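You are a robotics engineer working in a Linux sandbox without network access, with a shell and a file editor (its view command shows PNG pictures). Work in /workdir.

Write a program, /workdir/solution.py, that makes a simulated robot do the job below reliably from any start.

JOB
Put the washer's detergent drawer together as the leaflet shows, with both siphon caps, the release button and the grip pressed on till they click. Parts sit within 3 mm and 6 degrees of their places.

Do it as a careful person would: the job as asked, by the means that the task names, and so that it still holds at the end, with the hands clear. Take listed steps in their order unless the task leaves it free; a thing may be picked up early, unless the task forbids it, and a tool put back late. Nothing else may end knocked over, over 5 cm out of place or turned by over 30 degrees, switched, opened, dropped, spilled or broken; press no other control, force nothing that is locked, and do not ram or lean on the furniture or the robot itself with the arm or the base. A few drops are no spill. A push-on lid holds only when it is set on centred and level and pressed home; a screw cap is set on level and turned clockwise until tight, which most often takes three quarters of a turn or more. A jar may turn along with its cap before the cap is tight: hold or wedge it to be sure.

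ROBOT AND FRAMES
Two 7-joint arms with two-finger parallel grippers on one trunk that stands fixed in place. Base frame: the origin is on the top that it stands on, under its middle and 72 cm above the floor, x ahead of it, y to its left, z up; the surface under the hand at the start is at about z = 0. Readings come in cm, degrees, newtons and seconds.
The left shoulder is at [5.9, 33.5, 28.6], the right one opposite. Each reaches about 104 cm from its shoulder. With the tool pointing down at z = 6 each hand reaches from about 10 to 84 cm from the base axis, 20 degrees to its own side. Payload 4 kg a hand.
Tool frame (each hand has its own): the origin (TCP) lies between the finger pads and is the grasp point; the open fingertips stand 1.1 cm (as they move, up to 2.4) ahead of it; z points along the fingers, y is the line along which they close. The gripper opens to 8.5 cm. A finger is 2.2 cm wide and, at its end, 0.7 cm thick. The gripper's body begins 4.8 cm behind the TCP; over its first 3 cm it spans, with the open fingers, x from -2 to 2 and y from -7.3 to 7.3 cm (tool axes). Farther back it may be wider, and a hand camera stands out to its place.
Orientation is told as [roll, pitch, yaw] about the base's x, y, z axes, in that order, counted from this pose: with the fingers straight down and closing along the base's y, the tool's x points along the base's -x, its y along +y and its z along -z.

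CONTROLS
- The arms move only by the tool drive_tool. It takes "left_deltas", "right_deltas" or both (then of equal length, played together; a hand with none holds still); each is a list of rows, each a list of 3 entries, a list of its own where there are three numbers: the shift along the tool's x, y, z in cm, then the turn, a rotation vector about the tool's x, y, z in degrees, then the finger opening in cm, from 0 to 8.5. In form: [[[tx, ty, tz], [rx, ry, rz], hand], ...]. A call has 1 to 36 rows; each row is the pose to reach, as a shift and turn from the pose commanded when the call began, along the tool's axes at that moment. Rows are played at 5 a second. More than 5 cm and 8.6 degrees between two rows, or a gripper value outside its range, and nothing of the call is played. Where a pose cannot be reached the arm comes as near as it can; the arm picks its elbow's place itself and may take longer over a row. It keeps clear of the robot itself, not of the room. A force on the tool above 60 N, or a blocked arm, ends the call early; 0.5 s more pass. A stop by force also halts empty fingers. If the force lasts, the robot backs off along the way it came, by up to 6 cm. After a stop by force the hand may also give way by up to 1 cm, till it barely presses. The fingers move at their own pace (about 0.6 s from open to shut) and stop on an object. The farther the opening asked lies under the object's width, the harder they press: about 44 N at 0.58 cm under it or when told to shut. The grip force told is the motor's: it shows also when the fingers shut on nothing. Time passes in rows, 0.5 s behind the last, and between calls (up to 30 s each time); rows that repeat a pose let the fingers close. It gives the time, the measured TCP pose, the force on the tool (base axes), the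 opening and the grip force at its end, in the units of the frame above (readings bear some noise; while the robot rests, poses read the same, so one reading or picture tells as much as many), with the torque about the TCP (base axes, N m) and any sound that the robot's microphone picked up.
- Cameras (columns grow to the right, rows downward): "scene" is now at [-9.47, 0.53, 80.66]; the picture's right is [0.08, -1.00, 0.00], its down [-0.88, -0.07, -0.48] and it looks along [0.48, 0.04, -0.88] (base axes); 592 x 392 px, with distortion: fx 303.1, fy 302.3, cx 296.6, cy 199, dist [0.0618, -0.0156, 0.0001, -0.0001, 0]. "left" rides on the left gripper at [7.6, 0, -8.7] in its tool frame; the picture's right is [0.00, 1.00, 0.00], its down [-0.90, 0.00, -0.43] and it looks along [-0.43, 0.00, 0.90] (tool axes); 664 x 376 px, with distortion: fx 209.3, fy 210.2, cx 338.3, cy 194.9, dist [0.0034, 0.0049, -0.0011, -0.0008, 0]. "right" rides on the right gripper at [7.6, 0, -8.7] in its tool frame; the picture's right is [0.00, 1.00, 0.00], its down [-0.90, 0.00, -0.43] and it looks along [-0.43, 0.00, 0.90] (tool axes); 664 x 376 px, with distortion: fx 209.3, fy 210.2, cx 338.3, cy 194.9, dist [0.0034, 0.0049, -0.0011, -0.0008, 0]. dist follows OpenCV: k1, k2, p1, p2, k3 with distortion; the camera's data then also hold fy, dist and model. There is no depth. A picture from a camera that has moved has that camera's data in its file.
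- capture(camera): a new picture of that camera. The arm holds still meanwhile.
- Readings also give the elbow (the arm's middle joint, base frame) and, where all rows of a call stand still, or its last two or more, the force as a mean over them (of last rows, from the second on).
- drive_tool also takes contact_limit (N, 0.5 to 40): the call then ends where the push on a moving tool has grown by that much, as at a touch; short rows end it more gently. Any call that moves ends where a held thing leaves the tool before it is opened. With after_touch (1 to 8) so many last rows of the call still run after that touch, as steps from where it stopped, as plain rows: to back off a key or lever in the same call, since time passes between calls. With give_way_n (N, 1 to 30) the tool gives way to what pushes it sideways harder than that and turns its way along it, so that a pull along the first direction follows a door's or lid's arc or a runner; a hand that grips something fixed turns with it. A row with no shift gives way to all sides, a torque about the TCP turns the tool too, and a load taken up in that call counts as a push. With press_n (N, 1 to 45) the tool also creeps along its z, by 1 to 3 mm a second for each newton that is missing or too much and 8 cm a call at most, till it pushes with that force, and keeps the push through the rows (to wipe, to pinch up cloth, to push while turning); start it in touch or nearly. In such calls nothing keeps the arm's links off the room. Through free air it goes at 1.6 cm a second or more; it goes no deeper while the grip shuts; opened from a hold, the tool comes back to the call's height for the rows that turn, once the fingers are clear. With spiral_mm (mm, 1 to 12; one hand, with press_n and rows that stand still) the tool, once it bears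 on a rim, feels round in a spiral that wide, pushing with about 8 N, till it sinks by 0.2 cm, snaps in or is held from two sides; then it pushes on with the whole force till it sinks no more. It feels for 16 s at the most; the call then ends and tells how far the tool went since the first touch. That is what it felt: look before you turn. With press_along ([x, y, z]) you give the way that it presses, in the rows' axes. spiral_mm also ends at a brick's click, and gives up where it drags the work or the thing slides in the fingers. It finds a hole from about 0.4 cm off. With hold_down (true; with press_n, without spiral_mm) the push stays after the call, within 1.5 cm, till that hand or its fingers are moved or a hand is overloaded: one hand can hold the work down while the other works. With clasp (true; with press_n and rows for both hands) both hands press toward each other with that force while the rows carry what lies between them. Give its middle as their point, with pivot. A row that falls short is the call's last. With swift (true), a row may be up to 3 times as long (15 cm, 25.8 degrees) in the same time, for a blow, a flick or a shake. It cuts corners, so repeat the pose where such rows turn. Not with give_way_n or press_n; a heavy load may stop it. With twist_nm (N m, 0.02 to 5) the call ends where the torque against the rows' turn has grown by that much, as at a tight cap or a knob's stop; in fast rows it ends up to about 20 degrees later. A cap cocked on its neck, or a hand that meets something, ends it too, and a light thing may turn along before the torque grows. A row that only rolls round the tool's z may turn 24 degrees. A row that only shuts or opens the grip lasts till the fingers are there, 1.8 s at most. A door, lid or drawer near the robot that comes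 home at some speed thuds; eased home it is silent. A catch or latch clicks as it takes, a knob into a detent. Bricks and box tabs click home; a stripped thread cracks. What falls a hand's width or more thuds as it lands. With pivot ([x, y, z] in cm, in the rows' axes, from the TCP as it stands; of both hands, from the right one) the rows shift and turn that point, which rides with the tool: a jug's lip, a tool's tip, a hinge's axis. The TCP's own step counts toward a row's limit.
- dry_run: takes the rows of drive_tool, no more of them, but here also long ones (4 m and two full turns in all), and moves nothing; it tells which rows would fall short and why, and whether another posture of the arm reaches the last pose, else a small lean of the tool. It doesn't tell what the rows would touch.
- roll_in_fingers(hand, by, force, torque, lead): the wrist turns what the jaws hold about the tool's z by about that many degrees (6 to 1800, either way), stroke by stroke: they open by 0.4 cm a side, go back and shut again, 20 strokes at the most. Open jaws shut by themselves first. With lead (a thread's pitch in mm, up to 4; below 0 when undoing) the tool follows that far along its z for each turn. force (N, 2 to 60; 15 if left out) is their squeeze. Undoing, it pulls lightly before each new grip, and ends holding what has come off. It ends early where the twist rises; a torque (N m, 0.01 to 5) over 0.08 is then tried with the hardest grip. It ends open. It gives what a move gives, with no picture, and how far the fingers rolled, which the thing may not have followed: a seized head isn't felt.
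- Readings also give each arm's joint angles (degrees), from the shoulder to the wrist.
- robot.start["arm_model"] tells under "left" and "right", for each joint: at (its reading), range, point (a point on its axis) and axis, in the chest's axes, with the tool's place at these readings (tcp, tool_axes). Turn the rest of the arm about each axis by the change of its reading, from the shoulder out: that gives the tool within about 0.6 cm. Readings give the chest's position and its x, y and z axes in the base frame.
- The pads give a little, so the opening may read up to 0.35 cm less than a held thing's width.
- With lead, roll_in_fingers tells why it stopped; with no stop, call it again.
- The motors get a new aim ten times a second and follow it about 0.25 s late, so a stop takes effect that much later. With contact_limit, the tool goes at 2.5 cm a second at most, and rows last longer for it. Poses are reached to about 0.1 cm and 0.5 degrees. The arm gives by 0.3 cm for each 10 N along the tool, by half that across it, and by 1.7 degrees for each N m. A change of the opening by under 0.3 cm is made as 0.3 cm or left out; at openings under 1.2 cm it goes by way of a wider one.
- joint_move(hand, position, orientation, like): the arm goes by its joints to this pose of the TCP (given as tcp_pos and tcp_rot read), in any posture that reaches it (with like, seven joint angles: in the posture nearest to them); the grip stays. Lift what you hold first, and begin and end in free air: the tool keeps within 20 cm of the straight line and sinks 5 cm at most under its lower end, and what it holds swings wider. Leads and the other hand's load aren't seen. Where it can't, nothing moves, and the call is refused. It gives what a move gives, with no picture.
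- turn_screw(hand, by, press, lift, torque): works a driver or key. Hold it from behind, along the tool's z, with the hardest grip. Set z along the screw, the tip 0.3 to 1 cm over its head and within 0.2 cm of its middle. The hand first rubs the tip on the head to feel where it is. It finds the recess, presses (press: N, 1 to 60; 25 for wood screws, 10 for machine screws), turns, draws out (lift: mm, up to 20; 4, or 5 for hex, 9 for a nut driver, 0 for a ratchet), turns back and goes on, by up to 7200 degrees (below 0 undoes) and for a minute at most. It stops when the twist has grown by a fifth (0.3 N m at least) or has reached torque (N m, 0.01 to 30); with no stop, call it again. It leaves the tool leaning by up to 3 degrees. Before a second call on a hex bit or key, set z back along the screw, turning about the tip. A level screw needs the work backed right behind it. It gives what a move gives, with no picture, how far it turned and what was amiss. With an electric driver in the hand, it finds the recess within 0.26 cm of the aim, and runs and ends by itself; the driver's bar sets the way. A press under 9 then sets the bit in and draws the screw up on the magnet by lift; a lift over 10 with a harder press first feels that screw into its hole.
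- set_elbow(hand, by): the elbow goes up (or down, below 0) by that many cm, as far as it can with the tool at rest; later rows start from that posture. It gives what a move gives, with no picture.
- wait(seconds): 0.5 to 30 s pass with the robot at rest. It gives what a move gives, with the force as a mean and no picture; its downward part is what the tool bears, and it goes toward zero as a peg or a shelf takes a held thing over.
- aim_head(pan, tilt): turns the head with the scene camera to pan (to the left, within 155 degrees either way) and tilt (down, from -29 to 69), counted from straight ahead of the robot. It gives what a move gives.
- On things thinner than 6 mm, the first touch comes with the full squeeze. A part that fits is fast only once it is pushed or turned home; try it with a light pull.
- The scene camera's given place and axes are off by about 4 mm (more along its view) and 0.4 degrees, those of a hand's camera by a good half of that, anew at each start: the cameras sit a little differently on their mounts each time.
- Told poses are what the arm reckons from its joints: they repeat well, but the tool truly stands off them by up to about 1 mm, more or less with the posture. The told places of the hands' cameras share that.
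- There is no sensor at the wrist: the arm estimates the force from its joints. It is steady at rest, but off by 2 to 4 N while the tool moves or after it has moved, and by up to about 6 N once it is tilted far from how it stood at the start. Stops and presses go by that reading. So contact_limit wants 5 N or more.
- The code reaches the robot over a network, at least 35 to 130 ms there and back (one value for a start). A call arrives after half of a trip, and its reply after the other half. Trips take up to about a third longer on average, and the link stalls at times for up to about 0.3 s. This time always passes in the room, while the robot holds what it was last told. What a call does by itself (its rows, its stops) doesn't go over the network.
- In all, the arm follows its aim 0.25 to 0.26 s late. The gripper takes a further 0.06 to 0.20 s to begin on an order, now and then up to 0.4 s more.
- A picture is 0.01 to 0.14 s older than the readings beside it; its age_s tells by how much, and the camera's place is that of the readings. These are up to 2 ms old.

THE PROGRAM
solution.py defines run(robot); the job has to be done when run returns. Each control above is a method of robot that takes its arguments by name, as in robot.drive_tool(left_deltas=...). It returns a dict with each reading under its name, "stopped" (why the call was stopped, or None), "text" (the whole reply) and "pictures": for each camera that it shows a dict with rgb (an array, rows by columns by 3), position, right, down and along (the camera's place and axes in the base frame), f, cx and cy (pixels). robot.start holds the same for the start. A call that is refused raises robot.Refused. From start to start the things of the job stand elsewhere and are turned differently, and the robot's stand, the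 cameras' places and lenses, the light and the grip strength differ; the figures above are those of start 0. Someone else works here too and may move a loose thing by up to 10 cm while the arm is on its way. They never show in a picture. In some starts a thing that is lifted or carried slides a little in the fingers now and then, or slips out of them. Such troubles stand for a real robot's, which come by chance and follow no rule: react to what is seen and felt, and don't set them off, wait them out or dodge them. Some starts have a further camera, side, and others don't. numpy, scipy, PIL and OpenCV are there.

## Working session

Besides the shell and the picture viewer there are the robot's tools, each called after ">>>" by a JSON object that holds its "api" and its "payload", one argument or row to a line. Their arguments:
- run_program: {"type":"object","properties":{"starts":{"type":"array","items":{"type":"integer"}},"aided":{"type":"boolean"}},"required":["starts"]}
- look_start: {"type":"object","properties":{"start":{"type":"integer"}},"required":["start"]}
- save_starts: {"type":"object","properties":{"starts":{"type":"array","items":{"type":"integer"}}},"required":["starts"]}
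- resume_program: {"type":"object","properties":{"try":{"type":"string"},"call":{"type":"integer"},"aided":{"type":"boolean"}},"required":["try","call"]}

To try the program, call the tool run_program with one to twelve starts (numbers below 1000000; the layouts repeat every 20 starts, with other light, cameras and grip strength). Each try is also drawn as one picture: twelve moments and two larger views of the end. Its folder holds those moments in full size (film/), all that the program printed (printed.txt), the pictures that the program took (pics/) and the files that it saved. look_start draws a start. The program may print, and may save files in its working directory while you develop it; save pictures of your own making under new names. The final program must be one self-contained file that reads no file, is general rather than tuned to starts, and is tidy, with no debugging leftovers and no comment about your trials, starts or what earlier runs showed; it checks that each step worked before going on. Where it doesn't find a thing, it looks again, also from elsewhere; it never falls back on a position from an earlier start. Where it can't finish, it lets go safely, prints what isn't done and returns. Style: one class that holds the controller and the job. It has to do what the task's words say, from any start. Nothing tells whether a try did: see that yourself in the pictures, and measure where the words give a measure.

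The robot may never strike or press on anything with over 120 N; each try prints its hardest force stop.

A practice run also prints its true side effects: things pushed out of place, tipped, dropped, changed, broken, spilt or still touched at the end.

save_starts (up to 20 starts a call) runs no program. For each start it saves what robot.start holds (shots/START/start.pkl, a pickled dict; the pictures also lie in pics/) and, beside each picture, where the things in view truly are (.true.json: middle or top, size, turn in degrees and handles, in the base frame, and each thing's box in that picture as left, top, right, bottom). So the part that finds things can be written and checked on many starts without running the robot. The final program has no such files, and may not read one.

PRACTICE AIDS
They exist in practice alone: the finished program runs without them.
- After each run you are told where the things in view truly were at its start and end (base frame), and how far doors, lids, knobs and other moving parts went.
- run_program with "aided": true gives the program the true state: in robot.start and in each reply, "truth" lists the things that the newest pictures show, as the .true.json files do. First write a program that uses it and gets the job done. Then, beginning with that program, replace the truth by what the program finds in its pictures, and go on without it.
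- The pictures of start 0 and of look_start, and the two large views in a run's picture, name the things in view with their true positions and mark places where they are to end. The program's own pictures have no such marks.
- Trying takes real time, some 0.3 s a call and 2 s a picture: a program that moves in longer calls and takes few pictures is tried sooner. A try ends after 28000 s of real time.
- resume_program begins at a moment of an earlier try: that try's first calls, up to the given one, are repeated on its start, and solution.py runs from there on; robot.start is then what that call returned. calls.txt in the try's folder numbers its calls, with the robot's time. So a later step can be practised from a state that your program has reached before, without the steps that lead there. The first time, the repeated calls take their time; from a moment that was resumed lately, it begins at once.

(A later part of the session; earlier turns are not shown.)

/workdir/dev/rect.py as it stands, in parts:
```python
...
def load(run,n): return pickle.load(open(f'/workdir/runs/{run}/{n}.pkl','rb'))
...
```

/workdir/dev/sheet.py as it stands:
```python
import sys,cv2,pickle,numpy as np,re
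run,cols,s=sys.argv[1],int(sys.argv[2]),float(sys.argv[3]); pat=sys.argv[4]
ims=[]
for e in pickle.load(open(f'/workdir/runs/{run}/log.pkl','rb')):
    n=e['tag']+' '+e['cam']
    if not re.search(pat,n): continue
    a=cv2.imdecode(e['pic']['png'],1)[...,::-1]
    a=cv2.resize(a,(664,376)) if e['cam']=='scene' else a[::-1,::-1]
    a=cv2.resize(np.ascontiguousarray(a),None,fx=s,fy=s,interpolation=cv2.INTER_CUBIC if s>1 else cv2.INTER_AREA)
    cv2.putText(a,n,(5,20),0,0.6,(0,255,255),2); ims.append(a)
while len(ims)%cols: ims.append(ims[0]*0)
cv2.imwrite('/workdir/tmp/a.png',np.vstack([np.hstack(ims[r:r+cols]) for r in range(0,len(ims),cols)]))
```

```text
  ## 284.6 prewash insert [ 23.8  21.2   5.2 -91.   10. ] -> [ 24.5  19.5   4.4 -94.    0. ] w 8.48 tcp [30.21, 5.53, 9.96]
  ## 284.6 liquid gate [ 23.6  12.7   6.3 -91.   10. ] -> [ 23.9  10.9   4.6 -94.    0. ] w 8.48 tcp [30.21, 5.53, 9.96]
  ## 284.6 outlet grid [ 23.6   5.7   7.2 -91.   11. ] -> [ 23.4   3.9   4.6 -94.    0. ] w 8.48 tcp [30.21, 5.53, 9.96]
  ## 284.6 blue siphon cap [ 30.4  19.6   7.6 -90.   10. ] -> [ 31.2  17.3   5.7 -93.    0. ] w 8.48 tcp [30.21, 5.53, 9.96]
  ## 284.6 yellow siphon cap [ 30.3  11.7   8.5 -91.   10. ] -> [ 30.7   9.4   5.7 -93.    0. ] w 8.48 tcp [30.21, 5.53, 9.96]
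  ## 284.6 release button [ 30.2   5.4   9.  -91.   10. ] -> [ 30.3   2.9   5.6 -70.    0. ] w 8.48 tcp [30.21, 5.53, 9.96]
  ## 284.6 dispenser body [ 27.2  13.5   5.5 -91.   10. ] -> [ 27.4  11.7   3.4 -94.    0. ] w 8.48 tcp [30.21, 5.53, 9.96]
extremes [ 40.01  35.22 138.5  148.1  135.6 ]

start 30: the program ran to its end; ended at 351 s after 297 calls; force stops 0; side effects: none; picture: runs/010_start30/film.png
truly, at the start (base frame, cm): softener insert middle [40.7, 30.5, 3.7], turned -90.0 degrees; bleach insert middle [40.7, 13.0, 3.7], turned -90.0 degrees; prewash insert middle [40.7, -16.5, 4.0], turned -90.0 degrees; liquid gate middle [30.5, -14.0, 4.2], turned -90.0 degrees; outlet grid middle [30.5, -20.0, 4.2], turned -90.0 degrees; dispenser front middle [26.3, 33.0, 4.7], turned -90.0 degrees; blue siphon cap middle [41.0, 21.5, 3.3], turned -90.0 degrees; yellow siphon cap middle [41.0, 4.8, 3.3], turned -90.0 degrees; release button middle [21.5, -17.0, 2.5], turned -90.0 degrees; dispenser grip middle [36.5, 40.0, 1.8], turned -90.0 degrees; detergent drawer leaflet middle [57.8, 9.0, 13.3], turned -90.0 degrees; dispenser body middle [27.0, 14.0, 3.4], turned -90.0 degrees; blue work board middle [31.5, 10.0, 1.1], turned -90.0 degrees; blue sun tee middle [52.7, -38.1, 3.5], its own corners (two of the hem, then the upper outer ends) [[43.5, -35.9, 0.5], [61.7, -34.0, 0.6], [57.6, -37.5, 0.5], [48.8, -39.3, 0.5]], the middle of its top edge [59.1, -41.1, 1.5], 19% lying open; laundry tray middle [52.5, -37.0, 2.5], turned -180.0 degrees
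truly, at the end (base frame, cm): softener insert middle [30.5, 19.8, 4.1], turned -90.0 degrees; bleach insert middle [30.5, 11.8, 4.1], turned -90.0 degrees; prewash insert middle [23.6, 21.5, 4.4], turned -90.0 degrees; liquid gate middle [23.6, 12.9, 4.6], turned -90.0 degrees; outlet grid middle [23.6, 6.0, 4.6], turned -90.0 degrees; dispenser front middle [27.0, 25.8, 4.9], turned -90.0 degrees; blue siphon cap middle [30.5, 19.8, 5.7], turned -90.0 degrees; yellow siphon cap middle [30.5, 11.8, 5.7], turned -90.0 degrees; release button middle [30.5, 5.5, 5.5], turned -90.0 degrees; dispenser grip middle [29.3, 29.6, 1.8], turned -97.0 degrees; dispenser body middle [27.0, 14.0, 3.4], turned -90.0 degrees; blue work board middle [31.5, 10.0, 1.1], turned -90.0 degrees; detergent drawer leaflet middle [57.8, 9.0, 13.3], turned -90.0 degrees; blue sun tee middle [52.7, -38.1, 3.5], its own corners (two of the hem, then the upper outer ends) [[43.5, -35.9, 0.5], [61.7, -34.0, 0.6], [57.6, -37.5, 0.5], [48.8, -39.3, 0.5]], the middle of its top edge [59.1, -41.1, 1.5], 19% lying open; laundry tray middle [52.5, -37.0, 2.5], turned -180.0 degrees
  ## 326.8 dispenser gripH [0.5 0.  1.9 0.  0. ] -> [ 5.1 -3.2  9.7  0.   0. ] w 0.0 tcp [26.87, 26.36, 12.48]
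  !! 326.8 left stopped in row 4 (left hand): the held thing left the tool; the commanded pose is now the measured one [26.87, 26.36, 12.48] [18.8, 32.4, 68.71]
  ## 327.6 dispenser gripH [ 5.1 -3.2  9.7  0.   0. ] -> [ 5.1 -3.4 10.2  0.   0. ] w 0.0 tcp [26.99, 26.22, 12.92]
  ## 332.3 dispenser gripH [ 5.1 -3.3 10.1  0.   0. ] -> [ 9.5 -6.7 17.4  0.   0. ] w 0.0 tcp [24.69, 22.9, 21.09]
  ## 333.7 dispenser gripH [ 9.5 -6.7 17.4  0.   0. ] -> [ 9.3 -6.7 16.3  0.   0. ] w 0.0 tcp [24.67, 22.95, 20.01]
  ## 334.7 dispenser gripH [ 9.3 -6.7 16.3  0.   0. ] -> [ 9.  -6.7 15.5  0.   0. ] w 0.0 tcp [24.74, 22.93, 19.14]
  ## 337.1 dispenser gripH [ 9.  -6.7 15.5  0.   0. ] -> [ 7.6 -6.7 10.3  0.   0. ] w 0.0 tcp [24.72, 22.89, 13.8]
  ## 339.5 dispenser gripH [ 7.6 -6.7 10.3  0.   0. ] -> [ 6.6 -6.7  6.3  0.   0. ] w 0.0 tcp [24.68, 22.91, 9.67]
dispenser grip 351.3 miss [ 0.06  0.01 -0.51] tries 0  p20 p32 p45 [29.3, 29.6, 1.8] 0
extremes [ 39.01  34.61 138.5  151.9  140.4 ]

start 31: the program ran to its end; ended at 340 s after 296 calls; force stops 0; side effects: none; picture: runs/010_start31/film.png
truly, at the start (base frame, cm): softener insert middle [40.7, 30.5, 3.7], turned -90.0 degrees; bleach insert middle [40.7, 13.0, 3.7], turned -90.0 degrees; prewash insert middle [40.7, -16.5, 4.0], turned -90.0 degrees; liquid gate middle [30.5, -14.0, 4.2], turned -90.0 degrees; outlet grid middle [30.5, -20.0, 4.2], turned -90.0 degrees; dispenser front middle [26.3, 33.0, 4.7], turned -90.0 degrees; blue siphon cap middle [41.0, 21.5, 3.3], turned -90.0 degrees; yellow siphon cap middle [41.0, 4.8, 3.3], turned -90.0 degrees; release button middle [21.5, -17.0, 2.5], turned -90.0 degrees; dispenser grip middle [36.5, 40.0, 1.8], turned -90.0 degrees; detergent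 drawer leaflet middle [57.6, 7.9, 13.3], turned -92.0 degrees; dispenser body middle [27.0, 14.0, 3.4], turned -90.0 degrees; blue work board middle [31.5, 10.0, 1.1], turned -90.0 degrees; blue sun tee middle [52.6, -38.2, 3.5], its own corners (two of the hem, then the upper outer ends) [[43.5, -35.9, 0.5], [61.7, -34.0, 0.6], [57.6, -37.5, 0.5], [48.8, -39.4, 0.5]], the middle of its top edge [59.1, -41.2, 1.5], 19% lying open; laundry tray middle [52.5, -37.0, 2.5], turned 180.0 degrees
truly, at the end (base frame, cm): softener insert middle [30.5, 20.0, 4.1], turned -90.0 degrees; bleach insert middle [30.5, 11.9, 4.1], turned -90.0 degrees; prewash insert middle [23.7, 21.6, 4.4], turned -90.0 degrees; liquid gate middle [23.5, 13.0, 4.6], turned -90.0 degrees; outlet grid middle [23.5, 6.0, 4.6], turned -90.0 degrees; dispenser front middle [27.1, 25.8, 4.9], turned -90.0 degrees; blue siphon cap middle [30.5, 20.0, 5.7], turned -90.0 degrees; yellow siphon cap middle [30.5, 11.9, 5.7], turned -90.0 degrees; release button middle [30.4, 5.5, 5.5], turned -90.0 degrees; dispenser grip middle [27.1, 26.3, 8.6], turned -90.0 degrees; dispenser body middle [27.0, 14.0, 3.4], turned -90.0 degrees; blue work board middle [31.5, 10.0, 1.1], turned -90.0 degrees; detergent drawer leaflet middle [57.6, 7.9, 13.3], turned -92.0 degrees; folded orange tee middle [53.5, 56.5, 4.0], turned -89.0 degrees; blue sun tee middle [52.6, -38.2, 3.5], its own corners (two of the hem, then the upper outer ends) [[43.5, -35.9, 0.5], [61.7, -34.0, 0.6], [57.6, -37.5, 0.5], [48.8, -39.4, 0.5]], the middle of its top edge [59.1, -41.2, 1.5], 19% lying open; folded yellow tee middle [54.5, 56.9, 1.9], turned -91.0 degrees
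blue siphon 155.7 miss [0.06 0.01 0.07] tries 1  snap [30.5, 20.0, 5.7] 0
  ## 226.7 outlet gridH [ 0.  -0.1  3.4  0.   0. ] -> [0.  0.  5.3 0.  1. ] w 0.4 tcp [30.57, -19.99, 9.56]
dispenser grip 339.8 miss [0.11 0.01 0.05] tries 1  snap [27.1, 26.3, 8.6] 1
extremes [ 40.38  34.7  138.2  150.7  141.2 ]

start 32: the program ran to its end; ended at 345 s after 297 calls; force stops 0; side effects: none; picture: runs/010_start32/film.png
truly, at the start (base frame, cm): softener insert middle [40.7, 30.5, 3.7], turned -90.0 degrees; bleach insert middle [40.7, 13.0, 3.7], turned -90.0 degrees; prewash insert middle [40.7, -16.5, 4.0], turned -90.0 degrees; liquid gate middle [30.5, -14.0, 4.2], turned -90.0 degrees; outlet grid middle [30.5, -20.0, 4.2], turned -90.0 degrees; dispenser front middle [26.3, 33.0, 4.7], turned -90.0 degrees; blue siphon cap middle [41.0, 21.5, 3.3], turned -90.0 degrees; yellow siphon cap middle [41.0, 4.8, 3.3], turned -90.0 degrees; release button middle [21.5, -17.0, 2.5], turned -90.0 degrees; dispenser grip middle [36.5, 40.0, 1.8], turned -90.0 degrees; dispenser body middle [27.0, 14.0, 3.4], turned -90.0 degrees; detergent drawer leaflet middle [58.0, 9.1, 13.3], turned -91.0 degrees; blue work board middle [31.5, 10.0, 1.1], turned -90.0 degrees; blue sun tee middle [52.7, -38.1, 3.5], its own corners (two of the hem, then the upper outer ends) [[43.5, -35.9, 0.5], [61.7, -34.0, 0.6], [57.6, -37.5, 0.5], [48.8, -39.3, 0.5]], the middle of its top edge [59.1, -41.1, 1.5], 19% lying open; laundry tray middle [52.5, -37.0, 2.5], turned -180.0 degrees; folded orange tee middle [53.5, 56.6, 4.0], turned -89.0 degrees
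truly, at the end (base frame, cm): softener insert middle [30.6, 19.8, 4.1], turned -90.0 degrees; bleach insert middle [30.6, 11.9, 4.1], turned -90.0 degrees; prewash insert middle [23.8, 21.5, 4.4], turned -90.0 degrees; liquid gate middle [23.6, 13.0, 4.6], turned -90.0 degrees; outlet grid middle [23.7, 5.9, 4.6], turned -90.0 degrees; dispenser front middle [27.1, 25.8, 4.9], turned -90.0 degrees; blue siphon cap middle [30.6, 19.8, 5.7], turned -90.0 degrees; yellow siphon cap middle [30.6, 11.9, 5.7], turned -90.0 degrees; release button middle [30.5, 5.5, 5.5], turned -90.0 degrees; dispenser grip middle [27.1, 26.4, 8.5], turned -90.0 degrees; dispenser body middle [27.1, 14.0, 3.4], turned -90.0 degrees; blue work board middle [31.5, 10.0, 1.1], turned -90.0 degrees; detergent drawer leaflet middle [58.0, 9.1, 13.3], turned -91.0 degrees; folded orange tee middle [53.5, 56.6, 4.0], turned -89.0 degrees; blue sun tee middle [52.7, -38.1, 3.5], its own corners (two of the hem, then the upper outer ends) [[43.5, -35.9, 0.5], [61.7, -34.0, 0.6], [57.6, -37.5, 0.5], [48.8, -39.3, 0.5]], the middle of its top edge [59.1, -41.1, 1.5], 19% lying open; folded yellow tee middle [54.5, 57.0, 1.9], turned -91.0 degrees
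yellow siphon 189.9 miss [0.07 0.05 0.14] tries 1  snap p20 [30.6, 11.9, 5.7] 0
extremes [ 48.11  34.6  137.6  153.3  141.2 ]

start 33: the program ran to its end; ended at 375 s after 336 calls; force stops 0; side effects: none; picture: runs/010_start33/film.png
truly, at the start (base frame, cm): softener insert middle [40.7, 30.5, 3.7], turned -90.0 degrees; bleach insert middle [40.7, 13.0, 3.7], turned -90.0 degrees; prewash insert middle [40.7, -16.5, 4.0], turned -90.0 degrees; liquid gate middle [30.5, -14.0, 4.2], turned -90.0 degrees; outlet grid middle [30.5, -20.0, 4.2], turned -90.0 degrees; dispenser front middle [26.3, 33.0, 4.7], turned -90.0 degrees; blue siphon cap middle [41.0, 21.5, 3.3], turned -90.0 degrees; yellow siphon cap middle [41.0, 4.8, 3.3], turned -90.0 degrees; release button middle [21.5, -17.0, 2.5], turned -90.0 degrees; dispenser grip middle [36.5, 40.0, 1.8], turned -90.0 degrees; blue sun tee middle [52.7, -38.1, 3.5], its own corners (two of the hem, then the upper outer ends) [[43.5, -35.9, 0.5], [61.7, -34.0, 0.6], [57.6, -37.5, 0.5], [48.8, -39.3, 0.5]], the middle of its top edge [59.1, -41.1, 1.5], 19% lying open; laundry tray middle [52.5, -37.0, 2.5], turned -180.0 degrees; detergent drawer leaflet middle [57.6, 10.4, 13.3], turned -89.0 degrees; dispenser body middle [27.0, 14.0, 3.4], turned -90.0 degrees; blue work board middle [31.5, 10.0, 1.1], turned -90.0 degrees
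truly, at the end (base frame, cm): softener insert middle [40.7, 33.5, 3.7], turned -91.0 degrees; bleach insert middle [30.6, 10.8, 4.1], turned -88.0 degrees; prewash insert middle [23.4, 20.2, 4.4], turned -88.0 degrees; liquid gate middle [23.6, 11.5, 4.6], turned -88.0 degrees; outlet grid middle [24.0, 4.5, 4.6], turned -88.0 degrees; dispenser front middle [26.6, 24.5, 4.9], turned -88.0 degrees; blue siphon cap middle [30.3, 18.7, 3.7], turned -87.0 degrees; yellow siphon cap middle [30.6, 10.8, 5.7], turned -88.0 degrees; release button middle [30.8, 4.3, 5.5], turned -88.0 degrees; dispenser grip middle [36.5, 40.0, 1.8], turned -90.0 degrees; dispenser body middle [27.1, 12.7, 3.4], turned -88.0 degrees; blue work board middle [31.5, 10.0, 1.1], turned -90.0 degrees; detergent drawer leaflet middle [57.6, 10.4, 13.3], turned -89.0 degrees; blue sun tee middle [52.7, -38.1, 3.5], its own corners (two of the hem, then the upper outer ends) [[43.5, -35.9, 0.5], [61.7, -34.0, 0.6], [57.6, -37.5, 0.5], [48.8, -39.3, 0.5]], the middle of its top edge [59.1, -41.1, 1.5], 19% lying open; laundry tray middle [52.5, -37.0, 2.5], turned -180.0 degrees
 [22.25, 19.15, 20.26] [13.21, 35.61, 70.0]
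  ## 357.6 dispenser gripH [ 17.  -19.8  17.2   0.    0. ] -> [ 17.3 -20.1  17.    0.    0. ] w 0.0 tcp [22.05, 18.97, 20.29]
  ## 360.0 dispenser gripH [ 17.3 -20.1  17.    0.    0. ] -> [ 16.2 -20.5  12.2   0.    0. ] w 0.0 tcp [22.11, 18.97, 15.24]
  ## 363.8 dispenser gripH [ 16.2 -20.5  12.2   0.    0. ] -> [ 15.  -21.1   7.3   0.    0. ] w 0.0 tcp [22.3, 18.9, 10.67]
  ## 366.1 dispenser gripH [ 15.  -21.1   7.3   0.    0. ] -> [ 14.6 -20.7   4.7   0.    0. ] w 0.0 tcp [22.4, 19.24, 7.82]
  ## 369.0 bleach insert [ 30.5  11.7   4.1 -90.    0. ] -> [ 30.8  10.8   4.1 -88.    0. ] w 3.75 tcp [22.32, 19.43, 7.9]
  ## 369.0 prewash insert [ 23.6  21.4   4.4 -90.    2. ] -> [ 23.7  20.4   4.4 -88.    0. ] w 3.75 tcp [22.32, 19.43, 7.9]
  ## 369.0 liquid gate [ 23.6  12.8   4.6 -90.    0. ] -> [ 23.8  11.7   4.6 -88.    0. ] w 3.75 tcp [22.32, 19.43, 7.9]
  ## 369.0 outlet grid [ 23.7   5.8   4.6 -90.    0. ] -> [ 24.1   4.8   4.6 -88.    0. ] w 3.75 tcp [22.32, 19.43, 7.9]
  ## 369.0 dispenser front [ 26.9  25.6   4.9 -90.    1. ] -> [ 26.9  24.6   4.9 -88.    1. ] w 3.75 tcp [22.32, 19.43, 7.9]
  ## 369.0 blue siphon cap [ 30.5  19.7   3.7 -90.    0. ] -> [ 30.5  18.8   3.7 -88.    0. ] w 3.75 tcp [22.32, 19.43, 7.9]
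  ## 369.0 yellow siphon cap [ 30.5  11.7   5.7 -90.    0. ] -> [ 30.8  10.8   5.7 -88.    0. ] w 3.75 tcp [22.32, 19.43, 7.9]
  ## 369.0 release button [ 30.5   5.3   5.5 -90.    0. ] -> [ 30.9   4.4   5.5 -89.    0. ] w 3.75 tcp [22.32, 19.43, 7.9]
  ## 369.0 dispenser body [ 27.1  13.8   3.4 -90.    0. ] -> [ 27.3  12.9   3.4 -88.    0. ] w 3.75 tcp [22.32, 19.43, 7.9]
  ## 369.8 prewash insert [ 23.7  20.4   4.4 -88.    0. ] -> [ 23.5  20.1   4.4 -88.    0. ] w 3.72 tcp [21.89, 19.17, 8.03]
  ## 369.8 outlet grid [ 24.1   4.8   4.6 -88.    0. ] -> [ 24.1   4.5   4.6 -88.    0. ] w 3.72 tcp [21.89, 19.17, 8.03]
  ## 369.8 dispenser front [ 26.9  24.6   4.9 -88.    1. ] -> [ 26.6  24.4   4.9 -88.    1. ] w 3.72 tcp [21.89, 19.17, 8.03]
  ## 369.8 dispenser body [ 27.3  12.9   3.4 -88.    0. ] -> [ 27.1  12.6   3.4 -88.    0. ] w 3.72 tcp [21.89, 19.17, 8.03]
  short 369.8 left [17.6 12.6 25. ] [21.89, 19.17, 8.03] [-14.1, 52.0, -77.7, 134.3, 51.4, 57.5, -98.7]
  short 375.1 right [ 24. -32.  35.] [24.96, -33.47, 34.82] [-15.7, -16.8, -7.3, 112.3, -3.8, 84.9, -78.0]
dispenser grip 375.1 miss [ 4.46  6.39 -1.25] tries 0  p20 p32 p45 [36.5, 40.0, 1.8] 0
extremes [ 48.61  35.19 137.8  151.4  135.4 ]

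start 34: the program ran to its end; ended at 352 s after 300 calls; force stops 0; side effects: none; picture: runs/010_start34/film.png
truly, at the start (base frame, cm): softener insert middle [40.7, 30.5, 3.7], turned -90.0 degrees; bleach insert middle [40.7, 13.0, 3.7], turned -90.0 degrees; prewash insert middle [40.7, -16.5, 4.0], turned -90.0 degrees; liquid gate middle [30.5, -14.0, 4.2], turned -90.0 degrees; outlet grid middle [30.5, -20.0, 4.2], turned -90.0 degrees; dispenser front middle [26.3, 33.0, 4.7], turned -90.0 degrees; blue siphon cap middle [41.0, 21.5, 3.3], turned -90.0 degrees; yellow siphon cap middle [41.0, 4.8, 3.3], turned -90.0 degrees; release button middle [21.5, -17.0, 2.5], turned -90.0 degrees; dispenser grip middle [36.5, 40.0, 1.8], turned -90.0 degrees; detergent drawer leaflet middle [57.5, 10.3, 13.3], turned -89.0 degrees; dispenser body middle [27.0, 14.0, 3.4], turned -90.0 degrees; blue work board middle [31.5, 10.0, 1.1], turned -90.0 degrees; blue sun tee middle [52.7, -38.1, 3.5], its own corners (two of the hem, then the upper outer ends) [[43.5, -35.9, 0.5], [61.7, -34.0, 0.6], [57.6, -37.5, 0.5], [48.8, -39.3, 0.5]], the middle of its top edge [59.1, -41.1, 1.5], 19% lying open; laundry tray middle [52.5, -37.0, 2.5], turned -180.0 degrees; folded orange tee middle [53.5, 56.6, 4.0], turned -89.0 degrees
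truly, at the end (base frame, cm): softener insert middle [30.5, 20.0, 4.1], turned -90.0 degrees; bleach insert middle [30.4, 11.9, 4.1], turned -90.0 degrees; prewash insert middle [23.7, 21.6, 4.4], turned -90.0 degrees; liquid gate middle [23.6, 12.9, 4.6], turned -90.0 degrees; outlet grid middle [23.7, 6.0, 4.6], turned -90.0 degrees; dispenser front middle [27.1, 25.8, 4.9], turned -90.0 degrees; blue siphon cap middle [30.5, 20.0, 5.7], turned -90.0 degrees; yellow siphon cap middle [30.4, 11.9, 5.7], turned -90.0 degrees; release button middle [30.5, 5.5, 5.5], turned -90.0 degrees; dispenser grip middle [27.1, 26.4, 8.5], turned -90.0 degrees; dispenser body middle [27.0, 14.0, 3.4], turned -90.0 degrees; blue work board middle [31.5, 10.0, 1.1], turned -90.0 degrees; detergent drawer leaflet middle [57.5, 10.3, 13.3], turned -89.0 degrees; folded orange tee middle [53.5, 56.6, 4.0], turned -89.0 degrees; blue sun tee middle [52.7, -38.1, 3.5], its own corners (two of the hem, then the upper outer ends) [[43.5, -35.9, 0.5], [61.7, -34.0, 0.6], [57.6, -37.5, 0.5], [48.8, -39.3, 0.5]], the middle of its top edge [59.1, -41.1, 1.5], 19% lying open; folded yellow tee middle [54.5, 57.0, 1.9], turned -91.0 degrees
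  ## 107.8 prewash insertH [ 0.8 -0.   2.8  0.   0. ] -> [0.8 0.  3.4 0.  1. ] w 0.6 tcp [23.62, 21.64, 15.57]
yellow siphon 194.3 miss [-0.08 -0.05  0.12] tries 2  snap p20 [30.4, 11.9, 5.7] 0
extremes [ 40.2   34.91 137.7  158.6  137.2 ]

start 35: the program ran to its end; ended at 338 s after 297 calls; force stops 0; side effects: none; picture: runs/010_start35/film.png
truly, at the start (base frame, cm): softener insert middle [40.7, 30.5, 3.7], turned -90.0 degrees; bleach insert middle [40.7, 13.0, 3.7], turned -90.0 degrees; prewash insert middle [40.7, -16.5, 4.0], turned -90.0 degrees; liquid gate middle [30.5, -14.0, 4.2], turned -90.0 degrees; outlet grid middle [30.5, -20.0, 4.2], turned -90.0 degrees; dispenser front middle [26.3, 33.0, 4.7], turned -90.0 degrees; blue siphon cap middle [41.0, 21.5, 3.3], turned -90.0 degrees; yellow siphon cap middle [41.0, 4.8, 3.3], turned -90.0 degrees; release button middle [21.5, -17.0, 2.5], turned -90.0 degrees; dispenser grip middle [36.5, 40.0, 1.8], turned -90.0 degrees; detergent drawer leaflet middle [57.5, 8.6, 13.3], turned -89.0 degrees; blue work board middle [31.5, 10.0, 1.1], turned -90.0 degrees; dispenser body middle [27.0, 14.0, 3.4], turned -90.0 degrees; blue sun tee middle [52.6, -38.2, 3.5], its own corners (two of the hem, then the upper outer ends) [[43.5, -35.9, 0.5], [61.7, -34.0, 0.6], [57.6, -37.5, 0.5], [48.8, -39.4, 0.5]], the middle of its top edge [59.1, -41.2, 1.5], 19% lying open; laundry tray middle [52.5, -37.0, 2.5], turned 180.0 degrees; folded orange tee middle [53.5, 56.5, 4.0], turned -89.0 degrees
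truly, at the end (base frame, cm): softener insert middle [30.5, 19.9, 4.1], turned -90.0 degrees; bleach insert middle [30.5, 11.8, 4.1], turned -90.0 degrees; prewash insert middle [23.6, 21.5, 4.4], turned -90.0 degrees; liquid gate middle [23.6, 13.0, 4.6], turned -90.0 degrees; outlet grid middle [23.6, 6.0, 4.6], turned -90.0 degrees; dispenser front middle [27.1, 25.8, 4.9], turned -90.0 degrees; blue siphon cap middle [30.5, 19.9, 5.7], turned -90.0 degrees; yellow siphon cap middle [30.5, 11.8, 5.7], turned -90.0 degrees; release button middle [30.5, 5.4, 5.5], turned -90.0 degrees; dispenser grip middle [27.1, 26.4, 8.5], turned -90.0 degrees; dispenser body middle [27.0, 14.0, 3.4], turned -90.0 degrees; blue work board middle [31.5, 10.0, 1.1], turned -90.0 degrees; detergent drawer leaflet middle [57.5, 8.6, 13.3], turned -89.0 degrees; folded orange tee middle [53.5, 56.5, 4.0], turned -89.0 degrees; blue sun tee middle [52.6, -38.2, 3.5], its own corners (two of the hem, then the upper outer ends) [[43.5, -35.9, 0.5], [61.7, -34.0, 0.6], [57.6, -37.5, 0.5], [48.8, -39.4, 0.5]], the middle of its top edge [59.1, -41.2, 1.5], 19% lying open; folded yellow tee middle [54.5, 56.9, 1.9], turned -91.0 degrees
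extremes [ 36.21  35.49 138.8  158.7  133.3 ]

start 36: the program ran to its end; ended at 335 s after 295 calls; force stops 0; side effects: none; picture: runs/010_start36/film.png
truly, at the start (base frame, cm): softener insert middle [40.7, 30.5, 3.7], turned -90.0 degrees; bleach insert middle [40.7, 13.0, 3.7], turned -90.0 degrees; prewash insert middle [40.7, -16.5, 4.0], turned -90.0 degrees; liquid gate middle [30.5, -14.0, 4.2], turned -90.0 degrees; outlet grid middle [30.5, -20.0, 4.2], turned -90.0 degrees; dispenser front middle [26.3, 33.0, 4.7], turned -90.0 degrees; blue siphon cap middle [41.0, 21.5, 3.3], turned -90.0 degrees; yellow siphon cap middle [41.0, 4.8, 3.3], turned -90.0 degrees; release button middle [21.5, -17.0, 2.5], turned -90.0 degrees; dispenser grip middle [36.5, 40.0, 1.8], turned -90.0 degrees; detergent drawer leaflet middle [57.5, 10.0, 13.3], turned -90.0 degrees; dispenser body middle [27.0, 14.0, 3.4], turned -90.0 degrees; blue work board middle [31.5, 10.0, 1.1], turned -90.0 degrees; blue sun tee middle [52.7, -38.1, 3.5], its own corners (two of the hem, then the upper outer ends) [[43.5, -35.9, 0.5], [61.7, -34.0, 0.6], [57.6, -37.5, 0.5], [48.8, -39.3, 0.5]], the middle of its top edge [59.1, -41.1, 1.5], 19% lying open; laundry tray middle [52.5, -37.0, 2.5], turned -180.0 degrees; folded orange tee middle [53.5, 56.6, 4.0], turned -89.0 degrees
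truly, at the end (base frame, cm): softener insert middle [30.5, 20.1, 4.1], turned -90.0 degrees; bleach insert middle [30.5, 12.0, 4.1], turned -90.0 degrees; prewash insert middle [23.6, 21.7, 4.4], turned -90.0 degrees; liquid gate middle [23.6, 13.1, 4.6], turned -90.0 degrees; outlet grid middle [23.6, 6.1, 4.6], turned -90.0 degrees; dispenser front middle [27.1, 25.9, 4.9], turned -90.0 degrees; blue siphon cap middle [30.5, 20.1, 5.7], turned -90.0 degrees; yellow siphon cap middle [30.5, 12.0, 5.7], turned -90.0 degrees; release button middle [30.4, 5.6, 5.5], turned -90.0 degrees; dispenser grip middle [27.1, 26.4, 8.5], turned -90.0 degrees; dispenser body middle [27.0, 14.1, 3.4], turned -90.0 degrees; blue work board middle [31.5, 10.0, 1.1], turned -90.0 degrees; detergent drawer leaflet middle [57.5, 10.0, 13.3], turned -90.0 degrees; folded orange tee middle [53.5, 56.6, 4.0], turned -89.0 degrees; blue sun tee middle [52.7, -38.1, 3.5], its own corners (two of the hem, then the upper outer ends) [[43.5, -35.9, 0.5], [61.7, -34.0, 0.6], [57.6, -37.5, 0.5], [48.8, -39.3, 0.5]], the middle of its top edge [59.1, -41.1, 1.5], 19% lying open; folded yellow tee middle [54.5, 57.0, 1.9], turned -91.0 degrees
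extremes [ 48.69  34.9  138.   150.3  143.6 ]

start 37: the program ran to its end; ended at 379 s after 321 calls; force stops 0; side effects: none; picture: runs/010_start37/film.png
truly, at the start (base frame, cm): softener insert middle [40.7, 30.5, 3.7], turned -90.0 degrees; bleach insert middle [40.7, 13.0, 3.7], turned -90.0 degrees; prewash insert middle [40.7, -16.5, 4.0], turned -90.0 degrees; liquid gate middle [30.5, -14.0, 4.2], turned -90.0 degrees; outlet grid middle [30.5, -20.0, 4.2], turned -90.0 degrees; dispenser front middle [26.3, 33.0, 4.7], turned -90.0 degrees; blue siphon cap middle [41.0, 21.5, 3.3], turned -90.0 degrees; yellow siphon cap middle [41.0, 4.8, 3.3], turned -90.0 degrees; release button middle [21.5, -17.0, 2.5], turned -90.0 degrees; dispenser grip middle [36.5, 40.0, 1.8], turned -90.0 degrees; detergent drawer leaflet middle [57.5, 10.0, 13.3], turned -90.0 degrees; blue sun tee middle [52.6, -38.2, 3.5], its own corners (two of the hem, then the upper outer ends) [[43.5, -35.9, 0.5], [61.7, -34.0, 0.6], [57.6, -37.5, 0.5], [48.8, -39.4, 0.5]], the middle of its top edge [59.1, -41.2, 1.5], 19% lying open; dispenser body middle [27.0, 14.0, 3.4], turned -90.0 degrees; laundry tray middle [52.5, -37.0, 2.5], turned 180.0 degrees; blue work board middle [31.5, 10.0, 1.1], turned -90.0 degrees
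truly, at the end (base frame, cm): softener insert middle [41.5, 33.4, 3.7], turned -89.0 degrees; bleach insert middle [30.5, 11.9, 4.1], turned -90.0 degrees; prewash insert middle [23.6, 21.6, 4.4], turned -90.0 degrees; liquid gate middle [23.6, 13.0, 4.6], turned -90.0 degrees; outlet grid middle [23.6, 6.0, 4.6], turned -90.0 degrees; dispenser front middle [27.1, 25.8, 4.9], turned -90.0 degrees; blue siphon cap middle [30.5, 19.9, 3.7], turned -90.0 degrees; yellow siphon cap middle [30.5, 11.9, 5.7], turned -90.0 degrees; release button middle [30.4, 5.5, 5.5], turned -90.0 degrees; dispenser grip middle [27.1, 26.4, 8.5], turned -90.0 degrees; dispenser body middle [27.0, 14.0, 3.4], turned -90.0 degrees; blue work board middle [31.5, 10.0, 1.1], turned -90.0 degrees; detergent drawer leaflet middle [57.5, 10.0, 13.3], turned -90.0 degrees; folded orange tee middle [53.5, 56.5, 4.0], turned -89.0 degrees; blue sun tee middle [52.6, -38.2, 3.5], its own corners (two of the hem, then the upper outer ends) [[43.5, -35.9, 0.5], [61.7, -34.0, 0.6], [57.6, -37.5, 0.5], [48.8, -39.4, 0.5]], the middle of its top edge [59.1, -41.2, 1.5], 19% lying open; folded yellow tee middle [54.5, 56.9, 1.9], turned -91.0 degrees
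sertH [ 22.7 -29.   16.9   0.    0. ] -> [ 22.8 -28.7  14.4   0.    0. ] w 0.0 tcp [18.83, 4.48, 17.91]
  ## 65.4 softener insertH [ 22.8 -28.7  14.4   0.    0. ] -> [ 22.7 -29.   14.6   0.    0. ] w 0.0 tcp [18.81, 4.39, 18.42]
  ## 66.2 softener insertH [ 22.7 -29.   14.6   0.    0. ] -> [ 22.6 -29.2  17.1   0.    0. ] w 0.0 tcp [18.83, 4.24, 20.8]
  ## 68.4 softener insertH [ 22.6 -29.2  17.1   0.    0. ] -> [ 22.7 -29.2  13.9   0.    0. ] w 0.0 tcp [18.84, 4.23, 17.66]
  ## 69.2 softener insertH [ 22.7 -29.2  13.9   0.    0. ] -> [ 22.8 -29.1  14.5   0.    0. ] w 0.0 tcp [18.83, 4.19, 18.23]
  ## 70.0 softener insertH [ 22.8 -29.1  14.5   0.    0. ] -> [ 22.6 -28.8  17.1   0.    0. ] w 0.0 tcp [18.98, 4.47, 20.79]
  ## 72.5 softener insertH [ 22.6 -28.8  17.1   0.    0. ] -> [ 22.3 -29.3  13.4   0.    0. ] w 0.0 tcp [18.85, 4.34, 16.94]
  ## 73.3 softener insertH [ 22.3 -29.3  13.4   0.    0. ] -> [ 22.5 -29.1  13.7   0.    0. ] w 0.0 tcp [18.93, 4.43, 17.47]
  ## 74.0 softener insertH [ 22.5 -29.1  13.7   0.    0. ] -> [ 23.  -29.   16.8   0.    0. ] w 0.0 tcp [18.82, 4.26, 20.79]
  ## 76.7 softener insertH [ 23.  -29.   16.8   0.    0. ] -> [ 22.8 -29.1  13.    0.    0. ] w 0.0 tcp [18.82, 4.18, 16.69]
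  ## 77.5 softener insertH [ 22.8 -29.1  13.    0.    0. ] -> [ 22.9 -29.   13.4   0.    0. ] w 0.0 tcp [18.8, 4.27, 17.21]
  ## 78.2 softener insertH [ 22.9 -29.   13.4   0.    0. ] -> [ 22.5 -29.2  17.    0.    0. ] w 0.0 tcp [18.93, 4.3, 20.81]
  ## 81.0 softener insertH [ 22.5 -29.2  17.    0.    0. ] -> [ 22.5 -29.3  12.8   0.    0. ] w 0.0 tcp [18.83, 4.22, 16.43]
  ## 81.8 softener insertH [ 22.5 -29.3  12.8   0.    0. ] -> [ 22.6 -29.3  13.1   0.    0. ] w 0.0 tcp [18.88, 4.21, 16.92]
  ## 82.8 softener insertH [ 22.6 -29.3  13.1   0.    0. ] -> [ 22.7 -29.   17.1   0.    0. ] w 0.0 tcp [18.73, 4.39, 20.74]
  ## 85.8 softener insertH [ 22.7 -29.   17.1   0.    0. ] -> [ 22.4 -29.1  12.4   0.    0. ] w 0.0 tcp [18.81, 4.4, 15.94]
  short 93.4 right [ 24. -32.  35.] [25.98, -33.52, 30.93] [-29.6, -13.3, -15.7, 117.0, -7.7, 78.4, -72.6]
softener 93.4 miss [-0.02  0.08  0.49] tries 8  [41.5, 33.4, 3.7] 0
  ## 182.9 blue siphon capH [-0. -0.  3.  0.  0.] -> [-0.1 -0.   1.8  0.   0. ] w 2.77 tcp [30.58, 19.88, 5.37]
blue siphon 191.1 miss [-0.02  0.02 -0.49] tries 0  p20 p32 p45 [30.5, 19.9, 3.7] 0
  ## 268.2 outlet gridH [ 0.1 -0.   3.3  0.   0. ] -> [0.1 0.  3.8 0.  1. ] w 0.42 tcp [23.42, 5.94, 16.13]
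extremes [ 46.81  35.3  137.9  150.3  145.3 ]

start 38: the program ran to its end; ended at 344 s after 297 calls; force stops 0; side effects: none; picture: runs/010_start38/film.png
truly, at the start (base frame, cm): softener insert middle [40.7, 30.5, 3.7], turned -90.0 degrees; bleach insert middle [40.7, 13.0, 3.7], turned -90.0 degrees; prewash insert middle [40.7, -16.5, 4.0], turned -90.0 degrees; liquid gate middle [30.5, -14.0, 4.2], turned -90.0 degrees; outlet grid middle [30.5, -20.0, 4.2], turned -90.0 degrees; dispenser front middle [26.3, 33.0, 4.7], turned -90.0 degrees; blue siphon cap middle [41.0, 21.5, 3.3], turned -90.0 degrees; yellow siphon cap middle [41.0, 4.8, 3.3], turned -90.0 degrees; release button middle [21.5, -17.0, 2.5], turned -90.0 degrees; dispenser grip middle [36.5, 40.0, 1.8], turned -90.0 degrees; detergent drawer leaflet middle [57.5, 10.0, 13.3], turned -90.0 degrees; dispenser body middle [27.0, 14.0, 3.4], turned -90.0 degrees; blue work board middle [31.5, 10.0, 1.1], turned -90.0 degrees; blue sun tee middle [52.7, -38.1, 3.5], its own corners (two of the hem, then the upper outer ends) [[43.5, -35.9, 0.5], [61.7, -34.0, 0.6], [57.6, -37.5, 0.5], [48.8, -39.3, 0.5]], the middle of its top edge [59.1, -41.1, 1.5], 19% lying open; laundry tray middle [52.5, -37.0, 2.5], turned -180.0 degrees; folded orange tee middle [53.5, 56.6, 4.0], turned -89.0 degrees
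truly, at the end (base frame, cm): softener insert middle [30.4, 19.9, 4.1], turned -90.0 degrees; bleach insert middle [30.5, 11.8, 4.1], turned -90.0 degrees; prewash insert middle [23.6, 21.5, 4.4], turned -90.0 degrees; liquid gate middle [23.6, 12.9, 4.6], turned -90.0 degrees; outlet grid middle [23.6, 6.0, 4.6], turned -90.0 degrees; dispenser front middle [27.0, 25.8, 4.9], turned -90.0 degrees; blue siphon cap middle [30.4, 19.9, 5.7], turned -90.0 degrees; yellow siphon cap middle [30.5, 11.8, 5.7], turned -90.0 degrees; release button middle [30.4, 5.4, 5.5], turned -90.0 degrees; dispenser grip middle [27.0, 26.3, 8.5], turned -90.0 degrees; dispenser body middle [27.0, 14.0, 3.4], turned -90.0 degrees; blue work board middle [31.5, 10.0, 1.1], turned -90.0 degrees; detergent drawer leaflet middle [57.5, 10.0, 13.3], turned -90.0 degrees; folded orange tee middle [53.5, 56.6, 4.0], turned -89.0 degrees; blue sun tee middle [52.7, -38.1, 3.5], its own corners (two of the hem, then the upper outer ends) [[43.5, -35.9, 0.5], [61.7, -34.0, 0.6], [57.6, -37.5, 0.5], [48.8, -39.3, 0.5]], the middle of its top edge [59.1, -41.1, 1.5], 19% lying open; folded yellow tee middle [54.5, 57.0, 1.9], turned -91.0 degrees
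gate 217.9 miss [0.04 0.03 0.02] tries 1  [23.6, 13.0, 4.6] 0
extremes [ 36.    34.81 138.5  162.2  143.4 ]
```

```bash
cd /workdir && for s in 28 33 37; do echo == $s; head -4 runs/010_start$s/printed.txt | cut -c1-170; done; echo; grep -v "softener insertH" runs/010_start33/printed.txt | head -14 | cut -c1-190; python3 - <<'E'
import pickle,numpy as np
np.set_printoptions(linewidth=200,suppress=True)
for s in (28,33,37):
    L=pickle.load(open(f'runs/010_start{s}/log.pkl','rb'))
    print([(e['tag'],e['time'],e['truth']['softener insert']['centre']) for e in L if e['tag'] in('softener:far','softener:near')])
S={}
for s in range(27,39):
    for e in pickle.load(open(f'runs/010_start{s}/log.pkl','rb')):
        if e['tag']=='stat': S.setdefault(e['name'],[]).append(e)
for n,v in S.items():
    st=np.array([e['st'] for e in v]); e1=np.array([e['e1'] for e in v])
    print(n,'st',np.median(abs(st),0),'w',[e['wid'] for e in v],'|',[e['heard'].replace(' ','').replace('snap','*') for e in v] if v[0]['heard'] else '')
E
```

```text
== 28
  ## 35.4 softener insert [ 40.7  30.5   3.7 -90.    0. ] -> [ 41.9  33.3   3.7 -90.    0. ] w 8.51 tcp [40.66, 30.47, 9.78]
  ## 42.4 softener insertH [ 0.8 -2.   5.1  0.   0. ] -> [ 0.9 -2.   7.1  0.   0. ] w 0.0 tcp [41.01, 31.3, 10.8]
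  ## 43.6 softener insertH [ 0.9 -2.   7.1  0.   0. ] -> [ 0.8 -2.  13.8  0.   0. ] w 0.0 tcp [41.01, 31.25, 17.47]
  ## 45.8 softener insertH [ 0.8 -2.  13.8  0.   0. ] -> [ 12.2 -15.4  13.8   0.    0. ] w 0.0 tcp [29.69, 17.94, 17.46]
== 33
  ## 37.5 softener insert [ 40.7  30.5   3.7 -90.    0. ] -> [ 40.5  33.5   3.7 -90.    0. ] w 8.53 tcp [40.69, 30.44, 9.77]
  ## 43.8 softener insertH [-0.1 -2.2  5.2  0.   0. ] -> [-0.2 -2.3  7.2  0.   0. ] w 0.0 tcp [40.63, 31.19, 10.91]
  ## 45.0 softener insertH [-0.2 -2.3  7.2  0.   0. ] -> [-0.2 -2.3 13.9  0.   0. ] w 0.0 tcp [40.61, 31.22, 17.6]
  ## 46.5 softener insertH [-0.2 -2.3 13.9  0.   0. ] -> [ 10.  -15.8  13.8   0.    0. ] w 0.0 tcp [30.52, 17.71, 17.52]
== 37
  ## 36.1 softener insert [ 40.7  30.5   3.7 -90.    0. ] -> [ 41.5  33.4   3.7 -89.    0. ] w 8.51 tcp [40.67, 30.41, 9.8]
  ## 42.8 softener insertH [ 0.5 -2.1  5.1  0.   0. ] -> [ 0.6 -2.1  7.1  0.   0. ] w 0.0 tcp [40.89, 31.27, 10.81]
  ## 44.1 softener insertH [ 0.6 -2.1  7.1  0.   0. ] -> [ 0.5 -2.2 13.8  0.   0. ] w 0.0 tcp [40.96, 31.25, 17.49]
  ## 46.2 softener insertH [ 0.5 -2.2 13.8  0.   0. ] -> [ 11.5 -15.6  13.8   0.    0. ] w 0.0 tcp [30.0, 17.79, 17.44]

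  ## 37.5 softener insert [ 40.7  30.5   3.7 -90.    0. ] -> [ 40.5  33.5   3.7 -90.    0. ] w 8.53 tcp [40.69, 30.44, 9.77]
  short 52.5 left [20.5  4.2 20.5] [21.01, 4.95, 20.65] [21.5, 10.9, -44.8, 118.7, 8.7, 50.8, -75.1]
  short 53.6 left [20.5  4.2 19.5] [21.08, 4.81, 20.63] [22.4, 11.3, -44.5, 118.3, 9.7, 51.3, -76.1]
  short 54.4 left [20.5  4.2 15. ] [21.13, 4.78, 20.53] [22.6, 11.4, -44.4, 118.4, 10.0, 51.1, -76.4]
  short 55.9 left [20.6  4.2 20.8] [21.13, 4.78, 20.53] [22.7, 11.4, -44.4, 118.4, 10.0, 51.0, -76.4]
  short 56.7 left [20.6  4.2 15. ] [21.13, 4.78, 20.53] [22.7, 11.4, -44.4, 118.4, 10.0, 51.0, -76.4]
  short 58.3 left [20.4  4.2 20.8] [21.13, 4.78, 20.53] [22.7, 11.4, -44.4, 118.4, 10.0, 51.0, -76.4]
  short 59.1 left [20.4  4.2 15. ] [21.13, 4.78, 20.53] [22.7, 11.4, -44.4, 118.4, 10.0, 51.0, -76.4]
  short 60.6 left [20.5  4.3 20.8] [21.13, 4.78, 20.53] [22.7, 11.4, -44.4, 118.4, 10.0, 51.0, -76.4]
  short 61.4 left [20.5  4.3 15. ] [21.13, 4.78, 20.53] [22.7, 11.4, -44.4, 118.4, 10.0, 51.0, -76.4]
  short 62.9 left [20.5  4.1 20.8] [21.13, 4.78, 20.53] [22.7, 11.4, -44.4, 118.4, 10.0, 51.0, -76.4]
  short 63.6 left [20.5  4.1 15. ] [21.13, 4.78, 20.53] [22.7, 11.4, -44.4, 118.4, 10.0, 51.0, -76.4]
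  short 65.2 left [20.6  4.3 20.8] [21.13, 4.78, 20.53] [22.7, 11.4, -44.4, 118.4, 10.0, 51.0, -76.4]
  short 65.9 left [20.6  4.3 15. ] [21.13, 4.78, 20.53] [22.7, 11.4, -44.4, 118.4, 10.0, 51.0, -76.4]
[('softener:far', 33.9, [40.7, 30.5, 3.7]), ('softener:near', 35.4, [41.9, 33.3, 3.7])]
[('softener:far', 36.2, [40.7, 30.5, 3.7]), ('softener:near', 37.5, [40.5, 33.5, 3.7])]
[('softener:far', 34.9, [40.7, 30.5, 3.7]), ('softener:near', 36.1, [41.5, 33.4, 3.7])]
softener st [0.03  0.025] w [1.21, 0.0, 1.2, 1.19, 1.2, 1.2, 0.0, 1.2, 1.2, 1.2, 0.0, 1.19] | 
bleach st [0.035 0.04 ] w [1.21, 1.18, 1.2, 1.19, 1.2, 1.2, 1.21, 1.2, 1.2, 1.2, 1.22, 1.19] | 
prewash st [0.045 0.045] w [0.59, 0.59, 0.59, 0.59, 0.6, 0.6, 0.59, 0.6, 0.59, 0.61, 0.61, 0.59] | 
blue siphon st [0.04 0.03] w [2.75, 2.77, 2.77, 2.75, 2.76, 2.76, 2.76, 2.76, 2.77, 2.75, 2.77, 2.75] | ['*', 'p20p32p45', '*p20', '*p20', '*', '*p20', 'p20p32p45', '*p20', 'p20*p32', '*p20', 'p20p32p45', '*p20']
yellow siphon st [0.03 0.03] w [2.75, 2.77, 2.77, 2.75, 2.76, 2.76, 2.76, 2.76, 2.77, 2.75, 2.77, 2.75] | ['*p20', '*p20', 'p20*p32', '*p20', '*p20', '*p20', '*', '*p20', 'p20*p32', '*p20', 'p20*p32', '*p20']
gate st [0.02 0.03] w [0.4, 0.41, 0.39, 0.41, 0.4, 0.4, 0.4, 0.4, 0.39, 0.4, 0.42, 0.41] | 
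grid st [0.02 0.02] w [0.4, 0.41, 0.39, 0.41, 0.4, 0.4, 0.4, 0.4, 0.39, 0.4, 0.42, 0.41] | 
button st [0.05 0.02] w [2.81, 2.81, 2.77, 2.81, 2.8, 2.79, 2.79, 2.8, 2.8, 2.79, 2.81, 2.75] | ['p20*p32', 'p20*p32', 'p20p32*p45pop', 'p20*p32', '*p20', 'p20*p32', 'p20*p32', 'p20*p32', '*p20', '*p20', '*p20', 'p20*p32']
front st [0.02 0.03] w [1.4, 1.41, 1.4, 1.4, 1.4, 1.4, 1.4, 1.4, 1.4, 1.41, 1.41, 1.4] | 
dispenser grip st [0.035 0.03 ] w [2.39, 2.41, 2.41, 2.4, 2.4, 2.41, 0.0, 2.4, 2.41, 2.39, 2.39, 2.4] | ['p20*p32', '*p20', 'p20*p32', 'p20p32p45', '*', '*', 'p20p32p45', '*p20', 'p20*p32', 'p20*p32', 'p20*p32', '*p20']
```

```bash
cd /workdir && grep -n "3[34][0-9]\.[0-9] " runs/010_start33/printed.txt | head -8 | cut -c1-190; python3 - <<'E'
import pickle,numpy as np
L=pickle.load(open(f'runs/010_start33/log.pkl','rb'))
for e in L:
    if e['tag'].startswith('dispenser grip:'): print(e['tag'],e['time'],e['poses']['left'][:3,3],e['widths'],e['truth']['dispenser grip']['centre'])
E
python3 dev/sheet.py 010_start28 4 0.7 'far left|near left'
```

```text
41:  ## 347.6 dispenser gripH [0.9 0.  3.7 0.  0. ] -> [ 1.5 -0.   5.6  0.   0. ] w 0.0 tcp [36.5, 39.98, 7.59]
42:  ## 348.7 dispenser gripH [ 1.5 -0.   5.6  0.   0. ] -> [ 3.2  0.1 12.1  0.   0. ] w 0.0 tcp [36.49, 40.04, 14.37]
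dispenser grip:far 340.1 [36.51 40.04 19.06] {'left': 8.53, 'right': 8.53} [36.5, 40.0, 1.8]
dispenser grip:near 341.3 [36.54 39.98  6.03] {'left': 8.53, 'right': 8.53} [36.5, 40.0, 1.8]
dispenser grip:hover 353.6 [27.08 26.32 14.79] {'left': 0.0, 'right': 8.53} [36.5, 40.0, 1.8]
dispenser grip:hover 353.6 [27.08 26.32 14.79] {'left': 0.0, 'right': 8.53} [36.5, 40.0, 1.8]
dispenser grip:aim 356.3 [22.25 19.15 20.26] {'left': 0.0, 'right': 8.53} [36.5, 40.0, 1.8]
dispenser grip:aim 356.3 [22.25 19.15 20.26] {'left': 0.0, 'right': 8.53} [36.5, 40.0, 1.8]
dispenser grip:done 371.3 [21.91 19.06  8.02] {'left': 8.53, 'right': 8.56} [36.5, 40.0, 1.8]
dispenser grip:done 371.3 [21.91 19.06  8.02] {'left': 8.53, 'right': 8.56} [36.5, 40.0, 1.8]
```

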